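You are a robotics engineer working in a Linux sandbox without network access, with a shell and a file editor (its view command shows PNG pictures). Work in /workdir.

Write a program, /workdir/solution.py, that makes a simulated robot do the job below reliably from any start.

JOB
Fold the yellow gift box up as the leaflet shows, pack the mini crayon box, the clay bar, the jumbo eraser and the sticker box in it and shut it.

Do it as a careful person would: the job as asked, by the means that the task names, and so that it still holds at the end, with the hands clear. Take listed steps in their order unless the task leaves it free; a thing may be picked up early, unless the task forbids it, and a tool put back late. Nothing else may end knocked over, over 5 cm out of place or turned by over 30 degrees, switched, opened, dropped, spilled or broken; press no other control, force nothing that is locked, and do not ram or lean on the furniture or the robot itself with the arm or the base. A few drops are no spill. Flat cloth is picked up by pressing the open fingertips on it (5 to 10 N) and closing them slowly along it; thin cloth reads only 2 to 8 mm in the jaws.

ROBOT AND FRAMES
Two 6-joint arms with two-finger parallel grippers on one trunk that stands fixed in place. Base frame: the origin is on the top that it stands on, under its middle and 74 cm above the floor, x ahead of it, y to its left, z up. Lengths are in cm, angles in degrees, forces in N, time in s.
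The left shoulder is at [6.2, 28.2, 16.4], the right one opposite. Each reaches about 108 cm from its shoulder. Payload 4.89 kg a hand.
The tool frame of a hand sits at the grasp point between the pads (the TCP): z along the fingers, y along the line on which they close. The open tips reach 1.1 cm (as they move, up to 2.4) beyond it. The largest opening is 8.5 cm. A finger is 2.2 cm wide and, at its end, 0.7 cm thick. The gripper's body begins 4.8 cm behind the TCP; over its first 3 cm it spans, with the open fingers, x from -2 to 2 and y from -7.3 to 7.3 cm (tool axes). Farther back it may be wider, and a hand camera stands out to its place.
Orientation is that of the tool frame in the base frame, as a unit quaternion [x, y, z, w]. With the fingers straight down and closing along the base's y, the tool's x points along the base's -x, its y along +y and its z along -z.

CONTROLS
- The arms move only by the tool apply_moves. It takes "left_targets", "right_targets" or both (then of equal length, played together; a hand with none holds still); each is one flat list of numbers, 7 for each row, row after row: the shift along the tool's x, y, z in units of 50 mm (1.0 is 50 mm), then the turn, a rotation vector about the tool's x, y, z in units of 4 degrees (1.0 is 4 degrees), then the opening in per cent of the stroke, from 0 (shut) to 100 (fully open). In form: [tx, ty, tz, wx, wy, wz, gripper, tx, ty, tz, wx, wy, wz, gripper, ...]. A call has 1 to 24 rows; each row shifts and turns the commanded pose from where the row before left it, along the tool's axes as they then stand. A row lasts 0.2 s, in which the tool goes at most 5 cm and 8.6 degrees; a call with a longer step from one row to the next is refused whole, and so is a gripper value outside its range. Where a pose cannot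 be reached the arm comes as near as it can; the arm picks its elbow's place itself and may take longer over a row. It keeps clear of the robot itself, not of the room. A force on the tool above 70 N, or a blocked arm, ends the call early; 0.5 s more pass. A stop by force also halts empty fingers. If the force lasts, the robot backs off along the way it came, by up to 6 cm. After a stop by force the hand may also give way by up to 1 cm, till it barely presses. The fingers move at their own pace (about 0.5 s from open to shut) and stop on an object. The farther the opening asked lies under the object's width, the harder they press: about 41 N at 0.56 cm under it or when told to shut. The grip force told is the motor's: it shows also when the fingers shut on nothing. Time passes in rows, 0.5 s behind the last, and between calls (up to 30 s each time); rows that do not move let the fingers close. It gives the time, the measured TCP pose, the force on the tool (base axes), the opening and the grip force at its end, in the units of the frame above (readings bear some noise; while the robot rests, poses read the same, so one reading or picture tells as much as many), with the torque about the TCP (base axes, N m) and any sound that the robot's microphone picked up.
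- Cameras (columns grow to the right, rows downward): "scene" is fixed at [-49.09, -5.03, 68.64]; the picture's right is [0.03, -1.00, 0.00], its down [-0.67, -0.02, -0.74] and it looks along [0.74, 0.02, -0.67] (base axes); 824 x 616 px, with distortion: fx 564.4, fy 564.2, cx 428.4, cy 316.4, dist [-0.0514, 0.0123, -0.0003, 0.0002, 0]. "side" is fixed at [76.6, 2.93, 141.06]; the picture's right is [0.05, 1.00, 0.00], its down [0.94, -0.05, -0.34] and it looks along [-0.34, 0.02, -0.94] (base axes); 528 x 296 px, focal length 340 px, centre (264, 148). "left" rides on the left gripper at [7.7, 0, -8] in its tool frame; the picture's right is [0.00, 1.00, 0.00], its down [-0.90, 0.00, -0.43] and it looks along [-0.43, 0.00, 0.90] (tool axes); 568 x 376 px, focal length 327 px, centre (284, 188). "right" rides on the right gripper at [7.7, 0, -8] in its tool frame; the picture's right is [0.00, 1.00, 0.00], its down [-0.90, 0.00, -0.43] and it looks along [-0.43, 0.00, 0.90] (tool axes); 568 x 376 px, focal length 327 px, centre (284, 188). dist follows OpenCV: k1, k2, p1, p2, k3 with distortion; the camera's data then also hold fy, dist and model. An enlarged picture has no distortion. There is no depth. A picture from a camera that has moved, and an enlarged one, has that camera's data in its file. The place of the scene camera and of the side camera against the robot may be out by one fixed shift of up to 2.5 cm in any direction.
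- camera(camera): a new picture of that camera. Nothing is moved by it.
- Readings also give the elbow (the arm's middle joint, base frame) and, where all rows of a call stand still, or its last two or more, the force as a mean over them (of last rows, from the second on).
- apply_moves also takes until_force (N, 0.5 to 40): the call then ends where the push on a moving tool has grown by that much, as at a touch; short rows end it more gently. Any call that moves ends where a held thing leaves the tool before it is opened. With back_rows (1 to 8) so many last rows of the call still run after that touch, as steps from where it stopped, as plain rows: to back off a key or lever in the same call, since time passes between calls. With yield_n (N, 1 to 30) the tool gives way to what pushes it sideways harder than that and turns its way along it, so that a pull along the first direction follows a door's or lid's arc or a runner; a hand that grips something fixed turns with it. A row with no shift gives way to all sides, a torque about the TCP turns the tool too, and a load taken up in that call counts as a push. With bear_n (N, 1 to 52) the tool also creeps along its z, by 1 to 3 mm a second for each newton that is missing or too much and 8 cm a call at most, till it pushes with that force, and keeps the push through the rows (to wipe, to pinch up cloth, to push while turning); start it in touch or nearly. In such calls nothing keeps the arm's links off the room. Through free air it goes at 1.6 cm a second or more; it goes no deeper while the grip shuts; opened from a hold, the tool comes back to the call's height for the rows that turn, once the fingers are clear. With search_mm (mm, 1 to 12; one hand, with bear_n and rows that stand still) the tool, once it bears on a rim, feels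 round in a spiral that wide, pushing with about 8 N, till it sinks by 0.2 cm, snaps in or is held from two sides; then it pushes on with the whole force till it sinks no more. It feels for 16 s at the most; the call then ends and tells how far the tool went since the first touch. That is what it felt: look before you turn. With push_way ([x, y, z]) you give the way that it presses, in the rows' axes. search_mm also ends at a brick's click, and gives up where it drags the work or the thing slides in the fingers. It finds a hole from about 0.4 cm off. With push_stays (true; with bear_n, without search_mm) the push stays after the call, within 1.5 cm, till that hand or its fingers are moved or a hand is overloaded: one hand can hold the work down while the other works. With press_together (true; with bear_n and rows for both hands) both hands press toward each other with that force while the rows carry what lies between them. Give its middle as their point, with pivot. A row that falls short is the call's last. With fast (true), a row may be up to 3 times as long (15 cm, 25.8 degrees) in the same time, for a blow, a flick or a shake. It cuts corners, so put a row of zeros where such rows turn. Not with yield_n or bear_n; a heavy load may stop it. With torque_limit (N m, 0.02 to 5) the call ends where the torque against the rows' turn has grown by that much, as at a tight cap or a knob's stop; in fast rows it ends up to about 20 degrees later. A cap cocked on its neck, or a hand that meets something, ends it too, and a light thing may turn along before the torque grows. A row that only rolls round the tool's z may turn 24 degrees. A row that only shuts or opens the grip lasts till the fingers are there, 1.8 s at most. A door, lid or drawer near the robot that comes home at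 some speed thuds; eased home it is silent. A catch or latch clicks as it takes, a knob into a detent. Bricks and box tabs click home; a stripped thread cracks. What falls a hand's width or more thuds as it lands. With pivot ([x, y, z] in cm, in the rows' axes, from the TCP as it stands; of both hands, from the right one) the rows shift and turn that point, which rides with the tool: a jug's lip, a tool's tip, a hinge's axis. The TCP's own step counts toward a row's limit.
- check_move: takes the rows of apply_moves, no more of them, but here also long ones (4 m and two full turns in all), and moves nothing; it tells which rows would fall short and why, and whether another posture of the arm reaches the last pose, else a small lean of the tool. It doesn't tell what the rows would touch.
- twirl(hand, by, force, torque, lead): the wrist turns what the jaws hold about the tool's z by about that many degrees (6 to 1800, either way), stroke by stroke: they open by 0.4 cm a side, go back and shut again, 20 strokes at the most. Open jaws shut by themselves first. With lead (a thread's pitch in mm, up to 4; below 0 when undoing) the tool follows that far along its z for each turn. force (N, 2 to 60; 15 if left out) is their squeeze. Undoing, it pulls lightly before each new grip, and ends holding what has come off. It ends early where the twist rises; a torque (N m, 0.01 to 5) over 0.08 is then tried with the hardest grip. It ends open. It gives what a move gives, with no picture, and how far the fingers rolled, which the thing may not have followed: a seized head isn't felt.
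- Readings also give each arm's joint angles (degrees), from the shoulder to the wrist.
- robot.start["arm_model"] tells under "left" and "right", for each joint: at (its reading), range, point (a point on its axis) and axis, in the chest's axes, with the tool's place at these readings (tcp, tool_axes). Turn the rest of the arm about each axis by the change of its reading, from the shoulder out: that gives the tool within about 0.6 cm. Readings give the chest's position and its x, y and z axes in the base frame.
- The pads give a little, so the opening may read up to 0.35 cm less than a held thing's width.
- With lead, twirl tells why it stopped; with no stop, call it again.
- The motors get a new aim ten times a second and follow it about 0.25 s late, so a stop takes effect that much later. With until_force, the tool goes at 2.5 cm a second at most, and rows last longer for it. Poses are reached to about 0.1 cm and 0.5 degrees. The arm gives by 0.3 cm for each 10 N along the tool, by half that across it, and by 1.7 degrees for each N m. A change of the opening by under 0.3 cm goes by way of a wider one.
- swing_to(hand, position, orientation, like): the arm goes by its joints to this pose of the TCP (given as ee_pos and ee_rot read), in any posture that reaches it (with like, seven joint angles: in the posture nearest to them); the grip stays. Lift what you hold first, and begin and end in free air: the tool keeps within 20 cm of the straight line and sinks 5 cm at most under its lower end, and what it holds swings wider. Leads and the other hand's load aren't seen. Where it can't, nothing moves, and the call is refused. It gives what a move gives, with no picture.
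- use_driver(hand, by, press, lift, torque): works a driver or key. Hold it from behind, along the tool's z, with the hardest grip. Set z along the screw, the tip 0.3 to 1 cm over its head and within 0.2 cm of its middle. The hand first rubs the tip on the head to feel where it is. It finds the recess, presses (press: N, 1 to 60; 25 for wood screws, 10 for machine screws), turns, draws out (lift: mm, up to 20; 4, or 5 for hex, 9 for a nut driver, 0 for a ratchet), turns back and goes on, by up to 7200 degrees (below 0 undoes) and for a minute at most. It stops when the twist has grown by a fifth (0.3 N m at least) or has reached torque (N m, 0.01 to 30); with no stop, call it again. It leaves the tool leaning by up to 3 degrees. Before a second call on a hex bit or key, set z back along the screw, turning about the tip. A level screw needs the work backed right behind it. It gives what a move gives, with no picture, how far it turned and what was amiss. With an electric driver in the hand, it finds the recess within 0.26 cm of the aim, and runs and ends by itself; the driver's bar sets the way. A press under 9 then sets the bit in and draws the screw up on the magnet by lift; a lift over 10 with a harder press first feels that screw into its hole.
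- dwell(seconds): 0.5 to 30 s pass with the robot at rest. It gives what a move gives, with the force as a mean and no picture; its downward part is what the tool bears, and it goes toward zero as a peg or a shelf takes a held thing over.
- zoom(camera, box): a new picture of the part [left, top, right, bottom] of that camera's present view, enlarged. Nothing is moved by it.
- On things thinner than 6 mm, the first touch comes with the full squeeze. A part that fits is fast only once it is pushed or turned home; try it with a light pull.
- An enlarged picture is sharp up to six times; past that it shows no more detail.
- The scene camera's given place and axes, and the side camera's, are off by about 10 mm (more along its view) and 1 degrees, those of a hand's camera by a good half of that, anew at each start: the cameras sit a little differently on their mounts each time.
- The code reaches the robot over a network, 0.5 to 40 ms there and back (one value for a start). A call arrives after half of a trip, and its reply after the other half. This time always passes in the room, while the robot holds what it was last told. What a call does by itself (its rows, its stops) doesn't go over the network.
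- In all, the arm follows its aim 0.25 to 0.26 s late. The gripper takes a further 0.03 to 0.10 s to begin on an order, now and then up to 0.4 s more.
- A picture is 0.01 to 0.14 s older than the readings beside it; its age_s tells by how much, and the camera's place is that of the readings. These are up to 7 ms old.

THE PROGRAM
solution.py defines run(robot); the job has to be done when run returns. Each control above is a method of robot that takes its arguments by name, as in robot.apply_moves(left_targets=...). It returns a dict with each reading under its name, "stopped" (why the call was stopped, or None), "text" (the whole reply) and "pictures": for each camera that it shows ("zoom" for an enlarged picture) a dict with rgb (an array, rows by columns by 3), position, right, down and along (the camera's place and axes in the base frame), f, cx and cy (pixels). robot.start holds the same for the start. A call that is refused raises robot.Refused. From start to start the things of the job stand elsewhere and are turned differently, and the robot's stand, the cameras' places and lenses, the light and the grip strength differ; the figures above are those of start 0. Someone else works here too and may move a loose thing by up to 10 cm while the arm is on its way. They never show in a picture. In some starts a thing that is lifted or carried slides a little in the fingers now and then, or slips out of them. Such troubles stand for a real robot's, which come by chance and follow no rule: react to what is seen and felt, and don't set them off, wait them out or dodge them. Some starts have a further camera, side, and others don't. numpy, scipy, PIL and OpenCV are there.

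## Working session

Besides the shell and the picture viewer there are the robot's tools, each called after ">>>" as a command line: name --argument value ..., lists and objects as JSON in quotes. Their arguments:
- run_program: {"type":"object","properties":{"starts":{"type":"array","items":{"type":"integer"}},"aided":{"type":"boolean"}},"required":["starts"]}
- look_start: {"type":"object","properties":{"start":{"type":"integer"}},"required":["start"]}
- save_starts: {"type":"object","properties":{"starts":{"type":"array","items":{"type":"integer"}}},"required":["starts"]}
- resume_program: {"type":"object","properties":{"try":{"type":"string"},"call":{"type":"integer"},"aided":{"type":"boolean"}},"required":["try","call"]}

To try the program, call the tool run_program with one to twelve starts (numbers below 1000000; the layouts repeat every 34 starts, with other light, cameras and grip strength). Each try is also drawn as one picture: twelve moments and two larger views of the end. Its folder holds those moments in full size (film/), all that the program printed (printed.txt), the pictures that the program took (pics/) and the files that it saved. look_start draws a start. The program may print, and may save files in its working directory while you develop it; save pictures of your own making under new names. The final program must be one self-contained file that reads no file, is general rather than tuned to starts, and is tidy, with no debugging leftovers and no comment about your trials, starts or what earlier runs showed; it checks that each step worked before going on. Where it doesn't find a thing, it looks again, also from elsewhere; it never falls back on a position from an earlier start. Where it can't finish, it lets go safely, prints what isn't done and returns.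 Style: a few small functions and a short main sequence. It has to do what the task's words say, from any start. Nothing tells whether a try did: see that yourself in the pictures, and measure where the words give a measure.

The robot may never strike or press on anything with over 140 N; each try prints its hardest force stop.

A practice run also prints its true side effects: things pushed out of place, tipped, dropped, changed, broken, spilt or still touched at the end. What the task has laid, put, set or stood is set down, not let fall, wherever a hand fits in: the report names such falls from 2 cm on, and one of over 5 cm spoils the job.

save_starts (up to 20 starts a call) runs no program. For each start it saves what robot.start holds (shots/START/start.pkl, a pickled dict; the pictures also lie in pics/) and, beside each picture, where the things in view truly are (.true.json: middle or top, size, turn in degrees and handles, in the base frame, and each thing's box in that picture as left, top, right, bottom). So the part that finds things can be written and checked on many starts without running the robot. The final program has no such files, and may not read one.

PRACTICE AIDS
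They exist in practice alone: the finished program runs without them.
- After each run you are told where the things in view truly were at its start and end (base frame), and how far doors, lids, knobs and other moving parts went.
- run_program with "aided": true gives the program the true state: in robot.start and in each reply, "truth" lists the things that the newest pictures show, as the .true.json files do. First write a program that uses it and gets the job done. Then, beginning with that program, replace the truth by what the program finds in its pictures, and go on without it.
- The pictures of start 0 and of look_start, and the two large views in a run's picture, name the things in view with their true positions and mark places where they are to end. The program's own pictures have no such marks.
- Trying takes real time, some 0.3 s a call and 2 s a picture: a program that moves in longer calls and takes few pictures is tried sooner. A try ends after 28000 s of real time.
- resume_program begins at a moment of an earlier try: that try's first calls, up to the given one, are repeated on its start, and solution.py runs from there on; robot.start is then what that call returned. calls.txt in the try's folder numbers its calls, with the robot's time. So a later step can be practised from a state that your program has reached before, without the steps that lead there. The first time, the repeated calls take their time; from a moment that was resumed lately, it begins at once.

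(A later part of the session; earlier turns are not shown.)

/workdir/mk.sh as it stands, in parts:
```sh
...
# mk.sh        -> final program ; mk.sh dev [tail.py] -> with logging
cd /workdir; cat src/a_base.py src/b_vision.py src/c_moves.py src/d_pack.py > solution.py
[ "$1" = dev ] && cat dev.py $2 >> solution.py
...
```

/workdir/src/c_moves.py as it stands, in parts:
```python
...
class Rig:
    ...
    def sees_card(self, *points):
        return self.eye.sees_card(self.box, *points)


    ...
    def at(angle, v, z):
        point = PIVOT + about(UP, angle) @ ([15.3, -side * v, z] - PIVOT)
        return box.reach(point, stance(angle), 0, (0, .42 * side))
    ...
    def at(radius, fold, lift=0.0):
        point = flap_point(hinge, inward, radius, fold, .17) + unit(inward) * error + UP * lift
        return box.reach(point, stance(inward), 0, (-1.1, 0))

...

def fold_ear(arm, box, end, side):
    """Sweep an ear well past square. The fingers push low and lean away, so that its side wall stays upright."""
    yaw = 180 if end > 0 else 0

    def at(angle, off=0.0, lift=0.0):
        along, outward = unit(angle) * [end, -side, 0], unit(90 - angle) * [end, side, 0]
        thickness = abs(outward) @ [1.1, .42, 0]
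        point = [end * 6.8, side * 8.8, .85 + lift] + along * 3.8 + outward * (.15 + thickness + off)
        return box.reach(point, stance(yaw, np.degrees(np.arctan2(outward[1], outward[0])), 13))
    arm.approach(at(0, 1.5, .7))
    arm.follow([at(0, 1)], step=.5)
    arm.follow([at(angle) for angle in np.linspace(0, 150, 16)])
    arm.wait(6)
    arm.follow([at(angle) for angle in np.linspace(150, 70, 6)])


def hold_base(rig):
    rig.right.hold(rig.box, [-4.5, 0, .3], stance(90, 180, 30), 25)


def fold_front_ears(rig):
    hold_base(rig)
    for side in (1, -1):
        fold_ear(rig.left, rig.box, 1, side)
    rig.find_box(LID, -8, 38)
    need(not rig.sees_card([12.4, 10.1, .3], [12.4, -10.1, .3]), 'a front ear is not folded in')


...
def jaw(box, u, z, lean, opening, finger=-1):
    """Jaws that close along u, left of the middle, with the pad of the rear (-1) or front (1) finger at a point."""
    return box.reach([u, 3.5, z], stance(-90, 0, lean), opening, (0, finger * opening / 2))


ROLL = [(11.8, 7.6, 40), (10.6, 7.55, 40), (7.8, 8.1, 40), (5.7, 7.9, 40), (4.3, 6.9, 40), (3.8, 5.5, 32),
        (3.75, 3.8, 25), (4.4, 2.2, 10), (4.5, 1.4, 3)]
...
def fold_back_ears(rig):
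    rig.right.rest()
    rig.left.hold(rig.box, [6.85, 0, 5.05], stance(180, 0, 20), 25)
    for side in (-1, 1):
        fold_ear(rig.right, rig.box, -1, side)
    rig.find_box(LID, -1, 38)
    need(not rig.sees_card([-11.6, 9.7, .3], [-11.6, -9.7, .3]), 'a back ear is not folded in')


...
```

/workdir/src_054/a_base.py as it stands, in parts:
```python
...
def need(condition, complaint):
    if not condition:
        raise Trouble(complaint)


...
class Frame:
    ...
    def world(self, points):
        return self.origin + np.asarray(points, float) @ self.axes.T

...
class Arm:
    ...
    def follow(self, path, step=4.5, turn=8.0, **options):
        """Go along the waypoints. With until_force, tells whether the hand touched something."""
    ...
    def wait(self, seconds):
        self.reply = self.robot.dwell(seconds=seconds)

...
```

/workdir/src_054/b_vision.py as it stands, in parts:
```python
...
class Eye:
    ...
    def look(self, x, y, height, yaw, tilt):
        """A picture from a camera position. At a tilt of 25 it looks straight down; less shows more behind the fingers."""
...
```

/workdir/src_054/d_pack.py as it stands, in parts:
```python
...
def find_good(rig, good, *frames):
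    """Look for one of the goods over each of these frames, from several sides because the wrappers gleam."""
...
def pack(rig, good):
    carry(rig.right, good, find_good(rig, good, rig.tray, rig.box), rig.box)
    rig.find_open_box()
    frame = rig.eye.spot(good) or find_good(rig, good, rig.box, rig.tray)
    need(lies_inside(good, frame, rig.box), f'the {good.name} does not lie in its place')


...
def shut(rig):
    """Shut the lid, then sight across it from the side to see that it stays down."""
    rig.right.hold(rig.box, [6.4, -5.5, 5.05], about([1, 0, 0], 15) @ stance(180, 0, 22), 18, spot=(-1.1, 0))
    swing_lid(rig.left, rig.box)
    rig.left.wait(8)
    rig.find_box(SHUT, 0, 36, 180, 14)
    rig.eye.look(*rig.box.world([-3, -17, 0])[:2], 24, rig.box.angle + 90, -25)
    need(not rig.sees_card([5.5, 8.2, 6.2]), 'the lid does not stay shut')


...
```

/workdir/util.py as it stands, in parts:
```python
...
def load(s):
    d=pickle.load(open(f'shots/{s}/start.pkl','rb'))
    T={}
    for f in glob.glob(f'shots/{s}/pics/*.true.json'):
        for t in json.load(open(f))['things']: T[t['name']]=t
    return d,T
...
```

```bash
cd /workdir && ls runs/055_start10/pics | tail -20; grep -n -A45 'lock the inner wall' runs/054_start10/moves.txt | cut -c1-150 | head -110; diff src_054/c_moves.py src/c_moves.py
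```

```text
345_left.json
345_left.png
346_right.json
346_right.png
348_left.json
348_left.png
349_right.json
349_right.png
351_left.json
351_left.png
352_right.json
352_right.png
354_left.json
354_left.png
355_right.json
355_right.png
357_left.json
357_left.png
358_right.json
358_right.png
231:* lock the inner wall
232-286 t536 r 5 tip [-4.09 -0.07  9.34] F [ 0.3 -0.6 -1.1] gap 0.0 
233-287 t537 r 3 tip [-3.95 -0.18  1.21] F [ 0.1  0.  -0.5] gap 0.0 
234-288 t539 r 7 tip [-4.05 -0.22  0.5 ] F [-0.   0.1  1.1] gap 0.0 stopped in row 5 (right hand): the force on the tool changed by as much as was ask
235-289 t540 r 4 tip [-4.03 -0.23  0.34] F [-4.6 -2.  25.3] gap 0.0 
236-290 t542 l 5 tip [14.21  3.62  9.52] F [-0.5 -0.5  0.3] gap 5.01 
237-291 t547 l 24 tip [7.   3.37 5.47] F [0.9 0.3 0.4] gap 5.01 
238-292 t550 l 16 tip [7.03 3.27 4.42] F [0.4 1.2 3.6] gap 6.49 stopped in row 15 (left hand): the force on the tool passed its limit at 73 N (the rea
239-296 t552 l 2 tip [7.22 3.27 5.22] F [0.5 0.2 1.4] gap 8.51 
240-297 t553 l 1 tip [7.27 3.3  8.73] F [-0.4 -0.6  0.4] gap 8.51 
241-298 t554 r 2 tip [-4.06 -0.2   9.14] F [ 0.7 -0.  -0.7] gap 0.0 
242-299 t556 l 5 tip [21.37 17.07 17.52] F [ 0.1 -0.   0.7] gap 0.0 
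243-300 t557 r 5 tip [-8.12  3.75 25.51] F [-0.6 -0.9 -0.7] gap 0.0 
244:* lock the inner wall
245-303 t560 r 5 tip [-4.04 -0.04  9.43] F [-0.8 -0.5  0.2] gap 0.0 
246-304 t561 r 3 tip [-4.1  -0.25  1.21] F [ 0.1 -0.3  0.3] gap 0.0 
247-305 t562 r 7 tip [-4.08 -0.14  0.52] F [ 0.1 -0.9  0.6] gap 0.0 stopped in row 4 (right hand): the force on the tool changed by as much as was ask
248-306 t564 r 4 tip [-4.07 -0.14  0.31] F [-4.6 -2.2 24.6] gap 0.0 
249-307 t565 l 5 tip [14.35  3.52  9.46] F [-0.6 -0.6  0.3] gap 5.07 
250-308 t571 l 24 tip [6.91 3.48 5.54] F [ 1.  -0.7  0.9] gap 5.07 
251-309 t574 l 16 tip [7.2  3.44 1.48] F [-2.8 -1.5  3.9] gap 5.13 
252-310 t576 l 7 tip [6.43 3.48 1.03] F [-0.4 -0.3  4.5] gap 3.67 
253-311 t577 l 3 tip [7.14 3.51 1.1 ] F [9.2 1.8 4.7] gap 1.69 
254-312 t578 l 2 tip [7.03 3.54 1.14] F [-1.4 -2.2 -0.9] gap 1.41 
255-313 t579 l 3 tip [6.93 3.48 1.2 ] F [-3.6 -1.3 -1. ] gap 1.06 
256-314 t580 l 3 tip [6.94 3.44 1.25] F [ 0.1  0.5 -5.7] gap 0.94 
257-315 t582 r 2 tip [-4.18  0.03  7.73] F [ 0.3  0.5 -1.1] gap 0.0 
258-316 t583 r 6 tip [ 7.13 -5.28  9.55] F [ 1.   0.3 -0.1] gap 0.0 
259-317 t584 r 1 tip [ 6.63 -4.92  6.68] F [ 0.4 -0.1 -0.6] gap 0.0 
260-318 t585 r 7 tip [ 6.53 -4.96  6.  ] F [-0.   0.1  1. ] gap 0.0 stopped in row 5 (right hand): the force on the tool changed by as much as was ask
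261-319 t587 r 4 tip [ 6.56 -4.95  5.8 ] F [-1.   3.2 13.7] gap 0.0 
262-320 t588 l 2 tip [6.99 3.47 1.37] F [ 0.9 -0.4  0.7] gap 1.24 
263-321 t589 r 4 tip [ 6.59 -4.99  5.38] F [-3.9 -0.  28. ] gap 0.0 
264-322 t590 l 2 tip [6.99 3.48 1.42] F [0.2 0.7 0.3] gap 2.57 
265-323 t591 r 1 tip [ 6.5  -4.86  7.59] F [0.  0.2 0.6] gap 0.0 
266-324 t592 l 2 tip [6.92 3.42 9.12] F [-0.4 -0.2  0.2] gap 2.57 
267-325 t593 l 5 tip [21.1  16.92 17.57] F [ 0.1  0.5 -1.1] gap 0.0 
268-326 t594 r 1 tip [ 6.44 -4.93  9.16] F [ 0.8 -0.9  0. ] gap 0.0 
269-327 t596 r 7 tip [-7.97  3.91 25.59] F [ 0.1  0.5 -0.8] gap 0.0 
270-* fold in the back ears
271-330 t599 r 9 tip [ -2.61 -24.46  17.7 ] F [-0.5 -0.3  0.8] gap 0.0 
272-331 t602 l 13 tip [5.72 0.28 8.93] F [-0.7  0.  -0.4] gap 0.0 
273-332 t603 l 1 tip [5.95 0.16 6.09] F [-0.9 -0.5 -0.7] gap 0.0 
274-333 t604 l 7 tip [5.94 0.08 5.46] F [-0.3 -0.3  0.9] gap 0.0 stopped in row 4 (left hand): the force on the tool changed by as much as was asked; 
275-334 t606 l 4 tip [6.03 0.07 5.4 ] F [-2.   5.5 26.5] gap 0.0 
276-335 t607 r 5 tip [-10.75 -10.98   8.97] F [-0.4  0.1 -0.1] gap 0.0 
277-336 t608 r 3 tip [-10.26 -10.99   1.79] F [ 0.9 -0.  -0.1] gap 0.0 
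278-337 t610 r 3 tip [-10.74 -10.28   0.73] F [-0.6 -1.2 -0.3] gap 0.0 
279-338 t613 r 16 tip [-4.05 -5.89  0.81] F [-0.4  0.9 -1. ] gap 0.0 
280-340 t622 r 6 tip [-9.34 -5.68  0.79] F [ 0.3 -0.1  0.1] gap 0.0 
281-341 t622 r 2 tip [-9.4  -5.66  9.23] F [-0.7  0.7 -1.1] gap 0.0 
282-342 t624 r 4 tip [-10.6   10.93   8.78] F [ 0.4  0.4 -0.5] gap 0.0 
283-343 t625 r 3 tip [-10.64  10.85   1.74] F [-0.5  0.   0.2] gap 0.0 
284-344 t626 r 3 tip [-10.53  10.37   0.63] F [-0.8 -0.4  1.4] gap 0.0 
285-345 t630 r 16 tip [-3.8   5.89  0.81] F [-1.2 -0.8  0. ] gap 0.0 
286-347 t638 r 6 tip [-9.62  5.78  0.96] F [-0.8  0.1  0.7] gap 0.0 
287-348 t639 r 2 tip [-9.56  6.02  8.85] F [-0.7 -0.3  0.3] gap 0.0 
288-349 t640 l 1 tip [5.78 0.09 8.04] F [ 0.1  0.6 -0.2] gap 0.0 
289-350 t643 l 13 tip [20.78 17.44 17.77] F [ 0.9  0.3 -0.4] gap 0.0 
101,102c101,103
<     arm.follow([at(0, 9.5, .12)], step=.25)
<     arm.follow([at(angle, 8.1, .12) for angle in np.linspace(0, by, int(abs(by) / 2) + 2)] + [at(by, 9, .12)])
---
>     over_table = arm.follow([at(0, 9.5, -.4)], step=.2, until_force=3)
>     arm.follow([at(angle, 8.1, -.07 if over_table else -.4) for angle in np.linspace(0, by, int(abs(by) / 2) + 2)])
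>     arm.follow([at(by, 9, .3)])
147,148c148,149
<     def at(radius, fold, lift=0.0, behind=.08):
<         point = flap_point(hinge, inward, radius, fold, behind) + unit(inward) * error + UP * lift
---
>     def at(radius, fold, lift=0.0):
>         point = flap_point(hinge, inward, radius, fold, .17) + unit(inward) * error + UP * lift
157c158
<         return -arm.force() @ push > 4
---
>         return -arm.force() @ push > 5
171,172c172,173
<     arm.follow([at(length, fold, -1.1, .15) for fold in range(26, 78, 10)]
<                + [at(length - 1.1, fold, 0, .15) for fold in np.linspace(84, angle, 8)])
---
>     arm.follow([at(length, fold, -1.1) for fold in range(26, 78, 10)]
>                + [at(length - 1.1, fold) for fold in np.linspace(84, angle, 8)])
174c175
<     arm.follow([at(length - 1.1, fold, 0, .15) for fold in np.linspace(angle, angle * .4, 5)])
---
>     arm.follow([at(length - 1.1, fold) for fold in np.linspace(angle, angle * .4, 5)])
241a243,246
> ROLL = [(11.8, 7.6, 40), (10.6, 7.55, 40), (7.8, 8.1, 40), (5.7, 7.9, 40), (4.3, 6.9, 40), (3.8, 5.5, 32),
>         (3.75, 3.8, 25), (4.4, 2.2, 10), (4.5, 1.4, 3)]
> 
> 
244,247c249,250
<     arm.travel(jaw(box, 12.5, 11, 35, 5))
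<     arm.follow([jaw(box, u, z, lean, 5) for u, z, lean in (
<         (11.5, 6.8, 35), (8, 7.2, 35), (5.5, 7.2, 35), (3.8, 6.7, 35), (3.3, 5.2, 30),
<         (3.7, 3.3, 20), (4.4, 2.2, 10), (4.5, 1.4, 3))], step=.5, turn=3)
---
>     arm.travel(jaw(box, 12.5, 11.5, 40, 4.3))
>     arm.follow([jaw(box, u, z, lean, 4.3) for u, z, lean in ROLL], step=.5, turn=3)
```

```bash
cd /workdir && cat mont.py; ls runs/055_start10/pics | grep png | tr '\n' ' '; ls start0/pics
```

```text
import sys
from PIL import Image
d=sys.argv[1]; a=[Image.open(f'runs/{d}/pics/{n}.png').convert('RGB') for n in sys.argv[2:]]
a=[i.resize((int(i.width*376/i.height),376)) for i in a]
n=3; rows=[a[i:i+n] for i in range(0,len(a),n)]
im=Image.new('RGB',(max(sum(i.width for i in r) for r in rows),376*len(rows)))
for k,r in enumerate(rows):
    x=0
    for i in r: im.paste(i,(x,376*k)); x+=i.width
im.save('/tmp/a.png')
330_right.png 339_left.png 340_right.png 342_left.png 343_right.png 345_left.png 346_right.png 348_left.png 349_right.png 351_left.png 352_right.png 354_left.png 355_right.png 357_left.png 358_right.png 000_left.json
000_left.png
000_right.json
000_right.png
000_scene.json
000_scene.png
000_side.json
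000_side.png
```

```bash
cd /workdir && python mont.py 055_start10 339_left 345_left 348_left 351_left 354_left 357_left 340_right 349_right 355_right
```

```text
(no output)
```

View /tmp/a.png

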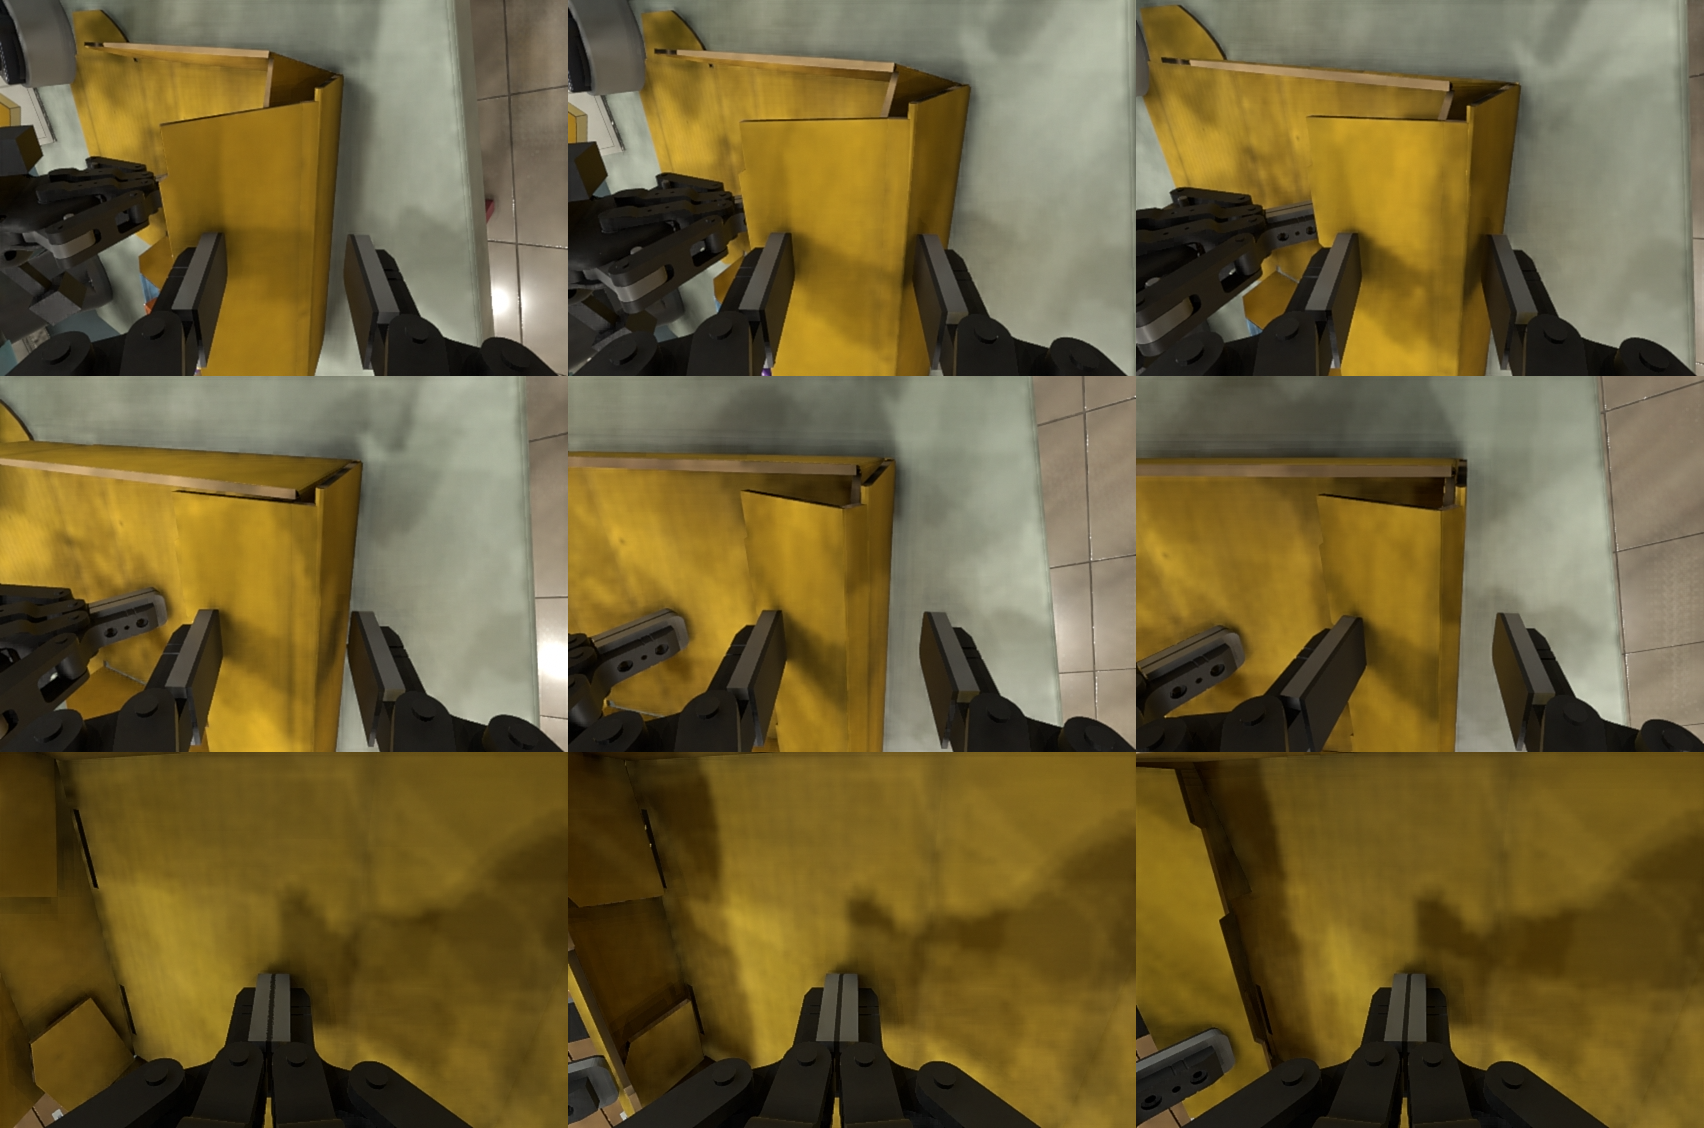

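```bash
cd /workdir && python - <<'E'
import re
p='src/c_moves.py'; s=open(p).read()
s=s.replace('''def fold_ear(arm, box, end, side):
    """Sweep an ear well past square. The fingers push low and lean away, so that its side wall stays upright."""''','''def fold_ear(arm, box, end, side, sweep):
    """Sweep an ear past square. The fingers push low and lean away, so that its side wall stays upright."""''')
s=s.replace('''    arm.follow([at(angle) for angle in np.linspace(0, 150, 16)])
    arm.wait(6)
    arm.follow([at(angle) for angle in np.linspace(150, 70, 6)])''','''    arm.follow([at(angle) for angle in np.linspace(0, sweep, 16)])
    arm.wait(6)
    arm.follow([at(angle) for angle in np.linspace(sweep, sweep * .45, 6)])''')
s=s.replace('''def fold_front_ears(rig):
    hold_base(rig)
    for side in (1, -1):
        fold_ear(rig.left, rig.box, 1, side)''','''def fold_front_ears(rig):
    """They are left short of square, so that they will spring against the front wall and stay clear of the inner wall."""
    hold_base(rig)
    for side in (1, -1):
        fold_ear(rig.left, rig.box, 1, side, 112)''')
s=s.replace("fold_ear(rig.right, rig.box, -1, side)","fold_ear(rig.right, rig.box, -1, side, 150)")
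s=s.replace('''    arm.follow([jaw(box, u, z, lean, 4.3) for u, z, lean in ROLL], step=.5, turn=3)
''','''    jammed = arm.follow([jaw(box, u, z, lean, 4.3) for u, z, lean in ROLL], step=.5, turn=3, until_force=25)
    need(not jammed, 'the inner wall jams on an ear')
''')
open(p,'w').write(s)
p='src/d_pack.py'; s=open(p).read()
s=s.replace('''    rig.eye.look(*rig.box.world([-3, -17, 0])[:2], 24, rig.box.angle + 90, -25)
    need(not rig.sees_card([5.5, 8.2, 6.2]), 'the lid does not stay shut')''','''    rig.eye.look(*rig.box.world([-14, 0, 0])[:2], 24, rig.box.angle, -28)
    need(not rig.sees_card([7.3, 0, 6.2]), 'the lid does not stay shut')''')
s=s.replace("then sight across it from the side to","then sight across it from behind to")
s=s.replace("find_good(rig, good, rig.tray, rig.box), rig.box)","find_good(rig, good, rig.tray, rig.box, rig.tray_home), rig.box)")
open(p,'w').write(s)
E
./mk.sh dev; python lay.py 2>/dev/null | head -40
```

```text
(no output)
```

```bash
cd /workdir && python - <<'E'
import json,glob,numpy as np
for s in range(34):
    T={}
    for f in glob.glob(f'shots/{s}/**/*.true.json',recursive=True):
        d=json.load(open(f)); d=d if isinstance(d,list) else d.get('things',d)
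        for t in d: T[t['name']]=t
    b=T.get('yellow gift box'); t=T.get('blue goods tray')
    g=lambda t:(t.get('centre') or t.get('middle'))[:2]
    print(s,'box',g(b),round(b.get('yaw',b.get('turn'))-90),'tray',g(t),round(t.get('yaw',t.get('turn'))), [n for n in T if not n.startswith('yellow') and n not in('blue goods tray',) and not any(k in n for k in('crayon','clay','eraser','sticker'))])
E
```

```text
0 box [23.7, 21.0] 21 tray [48.9, -12.2] -178 []
1 box [13.9, 26.8] 40 tray [41.4, -9.9] 11 []
2 box [15.7, 20.4] 78 tray [44.0, -2.4] 81 []
3 box [12.2, 18.9] 28 tray [32.6, 2.3] 14 []
4 box [12.1, 16.3] 79 tray [30.8, -11.8] 62 []
5 box [13.1, 13.1] 25 tray [39.0, -3.8] 4 []
6 box [7.2, 17.1] 59 tray [27.8, 1.9] 134 []
7 box [4.9, 23.0] 51 tray [29.3, -8.0] 90 []
8 box [13.9, 12.0] 48 tray [39.2, -4.7] -88 []
9 box [16.8, 12.9] 69 tray [40.5, -2.7] -150 []
10 box [7.6, 17.4] 84 tray [34.4, 5.6] 116 []
11 box [14.2, 11.7] 60 tray [46.5, -2.7] 125 []
12 box [22.7, 19.2] 37 tray [40.6, -17.9] -128 []
13 box [18.0, 19.1] 6 tray [39.1, -13.4] 180 []
14 box [13.9, 22.9] 49 tray [31.4, -8.9] 44 []
15 box [13.9, 19.8] 40 tray [39.6, -12.4] -117 []
16 box [10.9, 14.8] 33 tray [39.0, -18.7] 50 []
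17 box [8.2, 17.5] 83 tray [40.2, -1.4] 131 []
18 box [14.7, 17.9] 8 tray [36.1, -13.2] 6 []
19 box [21.2, 7.2] 10 tray [55.6, -9.5] -68 []Traceback (most recent call last):
  File "<stdin>", line 9, in <module>
  File "<stdin>", line 8, in <lambda>
AttributeError: 'NoneType' object has no attribute 'get'
```

```bash
cd /workdir && cat > lay.py <<'E'
import json,glob,numpy as np
for s in range(20,34):
    T={}
    for f in glob.glob(f'shots/{s}/**/*.true.json',recursive=True):
        d=json.load(open(f)); d=d if isinstance(d,list) else d.get('things',d)
        for t in d: T[t['name']]=t
    b=T.get('yellow gift box'); t=T.get('blue goods tray')
    g=lambda t:t and ((t.get('centre') or t.get('middle'))[:2],round(t.get('yaw',t.get('turn'))-90))
    print(s,'box',g(b),'tray',g(t))
E
python lay.py
```

```text
20 box ([3.0, 22.3], 55) tray None
21 box ([18.2, 24.7], 53) tray None
22 box ([12.9, 12.0], 18) tray ([47.5, -6.7], -156)
23 box ([8.2, 16.1], 62) tray ([30.9, -5.5], -96)
24 box ([2.2, 22.9], 50) tray ([30.1, 0.0], -10)
25 box ([15.9, 13.1], 66) tray None
26 box ([14.9, 18.6], 30) tray ([35.7, -4.5], 21)
27 box ([18.7, 21.8], 28) tray ([45.5, -5.4], -39)
28 box ([13.5, 19.2], 53) tray ([40.9, -4.7], -188)
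29 box ([8.0, 16.6], -14) tray ([27.5, -7.5], -129)
30 box ([11.1, 23.8], 31) tray ([22.5, 0.1], -145)
31 box ([2.8, 22.7], 66) tray ([31.2, -9.2], -171)
32 box ([22.5, 18.0], 66) tray ([38.2, -8.2], -230)
33 box ([6.9, 19.4], 39) tray None
```

>>> run_program --starts '[17]' --aided true

```text
start 17: the program ran to its end; ended at 36 s after 54 calls; force stops 0; side effects: none; picture: runs/056_start17/film.png
truly, at the start (base frame, cm): yellow gift box middle [8.2, 17.5, 0.2], turned 173.0 degrees; mini crayon box middle [40.3, -7.2, 1.3], turned 131.0 degrees; yellow gift box inside top [8.2, 17.3, 0.3], turned 173.0 degrees; clay bar middle [34.4, -0.4, 1.3], turned 131.0 degrees; jumbo eraser middle [46.1, -2.2, 1.2], turned 131.0 degrees; sticker box middle [40.2, 4.6, 1.3], turned 131.0 degrees; blue goods tray middle [40.2, -1.4, 0.6], turned 131.0 degrees
truly, at the end (base frame, cm): yellow gift box middle [8.2, 17.5, 0.2], turned 173.0 degrees; mini crayon box middle [40.3, -7.2, 1.3], turned 131.0 degrees; yellow gift box inside top [8.2, 17.3, 0.3], turned 173.0 degrees; clay bar middle [34.4, -0.4, 1.3], turned 131.0 degrees; jumbo eraser middle [46.1, -2.2, 1.2], turned 131.0 degrees; sticker box middle [40.2, 4.6, 1.3], turned 131.0 degrees; blue goods tray middle [40.2, -1.4, 0.6], turned 131.0 degrees; yellow gift box left front ear middle [20.4, 25.8, 0.2], turned to -0.0 degrees (shut 90.0, open 0.0); yellow gift box left side middle [19.2, 16.1, 0.2], turned to 0.0 degrees (shut 90.0, open 0.0); yellow gift box left lid wing middle [15.8, -2.5, 0.2], turned to 0.0 degrees (shut 90.0, open 0.0); yellow gift box inner wall middle [10.0, 32.4, 0.2], turned to 0.0 degrees (shut 90.0, open 0.0); yellow gift box wall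 top middle [9.7, 29.7, 0.2], turned to -0.0 degrees (shut 90.0, open 0.0); yellow gift box front wall middle [9.4, 27.0, 0.2], turned to -0.0 degrees (shut 90.0, open 0.0); yellow gift box left back ear middle [18.0, 6.7, 0.2], turned to 0.0 degrees (shut 90.0, open 0.0); yellow gift box lid flap middle [4.9, -9.5, 0.2], turned to 0.0 degrees (shut 90.0, open 0.0); yellow gift box lid middle [5.9, -1.0, 0.2], turned to 0.0 degrees (shut 90.0, open 0.0)
truly, parts that move: yellow gift box left lid wing turns from 90 (shut) to 0 (open) degrees: 0 at the start, 0 to 0 on the way, 0 at the end; yellow gift box left back ear turns from 90 (shut) to 0 (open) degrees: 0 at the start, 0 to 0 on the way, 0 at the end; yellow gift box left front ear turns from 90 (shut) to 0 (open) degrees: -0 at the start, -0 to -0 on the way, -0 at the end; yellow gift box left side turns from 90 (shut) to 0 (open) degrees: 0 at the start, 0 to 0 on the way, 0 at the end; yellow gift box inner wall turns from 90 (shut) to 0 (open) degrees: 0 at the start, 0 to 0 on the way, 0 at the end; yellow gift box wall top turns from 90 (shut) to 0 (open) degrees: -0 at the start, -0 to -0 on the way, -0 at the end; yellow gift box front wall turns from 90 (shut) to 0 (open) degrees: -0 at the start, -0 to -0 on the way, -0 at the end; yellow gift box lid flap turns from 90 (shut) to 0 (open) degrees: 0 at the start, 0 to 0 on the way, 0 at the end
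Trouble: the tray is not to be seen.
Trouble: the tray is not to be seen.
Trouble: the tray is not to be seen.
Trouble: the tray is not to be seen.
Not done: find the tray, slide the tray aside, lay out the flat box, raise the right side wall, raise the left side wall, fold in the front ears, raise the front wall, lock the inner wall, fold in the back ears, crease the back wall, fold the right flap of the lid, fold the left flap of the lid, fold the tuck, tip the box back, pack the mini crayon box, pack the clay bar, pack the jumbo eraser, pack the sticker box, shut the lid, push the box aside, slide the tray back.
```

```bash
cd /workdir && cat runs/056_start17/log.txt | head; ls runs/056_start17/pics | grep png | tr '\n' ' '; python mont.py 056_start17 $(ls runs/056_start17/pics | grep png | sed 's/.png//' | head -9)
```

```text
* find the tray @ 0 0s
FAIL ['survey:436', 'find_tray:417', 'find_:955', 'find:373'] Trouble('the tray is not to be seen')
## fail [8.2, 17.5, 0.2] 83.0 0 
* find the tray @ 13 11s
FAIL ['survey:436', 'find_tray:417', 'find_:955', 'find:373'] Trouble('the tray is not to be seen')
## fail [8.2, 17.5, 0.2] 83.0 0 
* find the tray @ 26 20s
FAIL ['survey:436', 'find_tray:417', 'find_:955', 'find:373'] Trouble('the tray is not to be seen')
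## fail [8.2, 17.5, 0.2] 83.0 0 
* find the tray @ 39 30s
000_left.png 000_right.png 000_scene.png 000_side.png 005_right.png 008_right.png 011_right.png 012_scene.png 013_right.png 014_left.png 018_right.png 022_right.png 025_right.png 026_scene.png 027_right.png 028_left.png 032_right.png 036_right.png 039_right.png 040_scene.png 041_right.png 042_left.png 046_right.png 050_right.png 053_right.png 054_scene.png 055_right.png 056_left.png 
```

View /tmp/a.png

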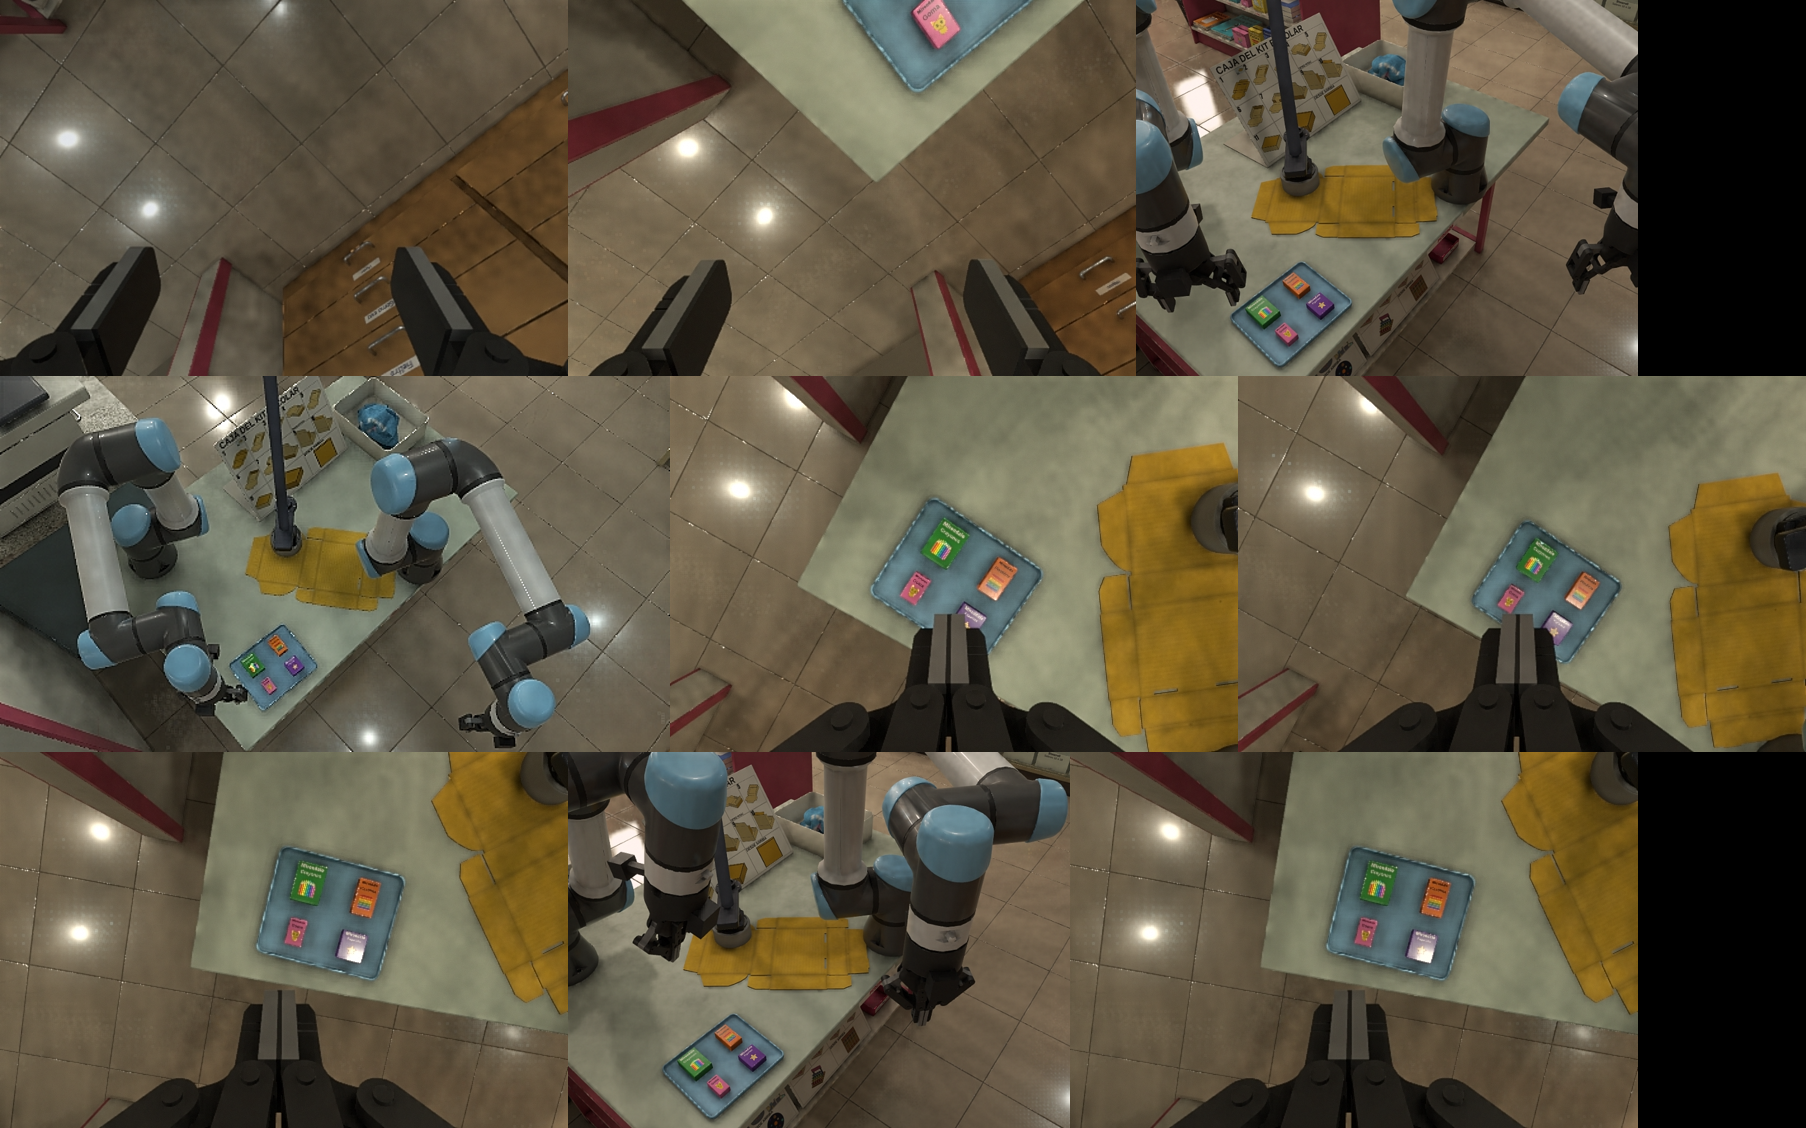

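```bash
cd /workdir && cat util.py; ls shots/3 shots/3/pics; ls runs | tr '\n' ' '; cat fitcol.py | head -30
```

```text
import pickle,json,glob,os,cv2,numpy as np
def load(s):
    d=pickle.load(open(f'shots/{s}/start.pkl','rb'))
    T={}
    for f in glob.glob(f'shots/{s}/pics/*.true.json'):
        for t in json.load(open(f))['things']: T[t['name']]=t
    return d,T
def loadpic(path):
    p=json.load(open(path.replace('.png','.json'))); 
    for k in ('position','right','down','along','dist'):
        if k in p: p[k]=np.array(p[k],float)
    p['rgb']=cv2.imread(path)[:,:,::-1].copy(); return p
def project(p,X):
    d=np.asarray(X,float)-p['position']
    z=d@p['along']; z=np.where(z>1e-3,z,1e-3); x=d@p['right']/z; y=d@p['down']/z
    if p.get('dist') is not None:
        k1,k2,p1,p2,k3=p['dist']; r=np.minimum(x*x+y*y,2); g=1+k1*r+k2*r*r+k3*r**3
        x,y=x*g+2*p1*x*y+p2*(r+2*x*x),y*g+p1*(r+2*y*y)+2*p2*x*y
    return np.stack([p['f']*x+p['cx'],p.get('fy',p['f'])*y+p['cy']],-1)
def ortho(p,c,ang,ur,vr,res,z=0.3):
    """columns: u along ang; rows: -v"""
    a=np.radians(ang); u=np.arange(ur[0],ur[1],1/res); v=np.arange(vr[1],vr[0],-1/res)
    U,V=np.meshgrid(u,v)
    X=np.stack([c[0]+U*np.cos(a)-V*np.sin(a),c[1]+U*np.sin(a)+V*np.cos(a),np.full_like(U,z)],-1)
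    q=project(p,X).astype(np.float32)
    return cv2.remap(p['rgb'],q[...,0]-.5,q[...,1]-.5,cv2.INTER_LINEAR)
shots/3:
pics
start.pkl

shots/3/pics:
000_left.json
000_left.png
000_left.true.json
000_right.json
000_right.png
000_right.true.json
000_scene.json
000_scene.png
000_scene.true.json
000_side.json
000_side.png
000_side.true.json
002_start1 004_start1 005_start2 005_start4 005_start9 006_start0 007_start0 008_start19 009_start19 010_start19 011_start19 012_start19 013_start19 014_start19 015_start19 016_start19 017_start12 018_start12 019_start0 020_start0 021_start0 022_start0 023_start0 024_start0 025_start0 026_start0 027_start0 028_start0 029_start0 030_start0 031_start0 032_start0 033_start0 034_start0 035_start0 036_start0 037_start0 038_start0 039_start19 039_start20 039_start21 039_start25 039_start29 039_start33 039_start44 039_start6 040_start0 041_start0 042_start0 043_start0 044_start0 045_start10 045_start24 045_start29 045_start6 046_start29 047_start24 048_start24 049_start10 050_start24 051_start24 052_start24 053_start24 054_start10 055_start10 056_start17 import pickle,re,numpy as np
from kin import *
np.set_printoptions(precision=1,suppress=True,linewidth=170)
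D=pickle.load(open('runs/018_start12/cm.pkl','rb'))
def seg(a,b,c,d):
    t=np.linspace(0,1,25)[:,None]; A=a+(b-a)*t; B=c+(d-c)*t
    return np.linalg.norm(A[:,None]-B[None],axis=2).min()
rows=[]
for i,(p1,p2,R,yaw,lt,ln,t) in enumerate(D):
    m=re.search(r"row 2 \(row 2: the arm would meet the robot's body; short by ([\d.]+)",t)
    if not m: continue
    s=float(m.group(1)); d=(p2-p1)/np.linalg.norm(p2-p1); p=p2-d*s
    q=ik('left',p,R)
    if q is None: continue
    P=fk('left',q)[2]
    rows.append((i%3==0,p,R,q,P,yaw,lt,ln))
import pickle; pickle.dump(rows,open('cmrows.pkl','wb'))
for pole in (0,1):
  print('pole',pole)
  for r in [r for r in rows if r[0]==pole][:32]:
    _,p,R,q,P,yaw,lt,ln=r
    b,sh,e0,e1,w1,w2,w3,fl,tcp=P; cam=p+R@[9,0,-8]
    if not pole: print(p,f'{yaw:5.0f}{lt:5.0f}{ln:3.0f}',q,'r',round(np.hypot(*(p[:2]-[6,42])),1), np.array([seg(sh,e0,w1,w2),seg(sh,e0,w2,w3),seg(sh,e0,w3,fl),seg(sh,e0,cam,cam),seg(b,sh,w3,tcp)]))
    else: print(p,f'{yaw:5.0f}{lt:5.0f}{ln:3.0f}',np.array([np.hypot(*x[:2]) for x in (e0,e1,w1,w2,w3,fl,tcp,cam)]))
```

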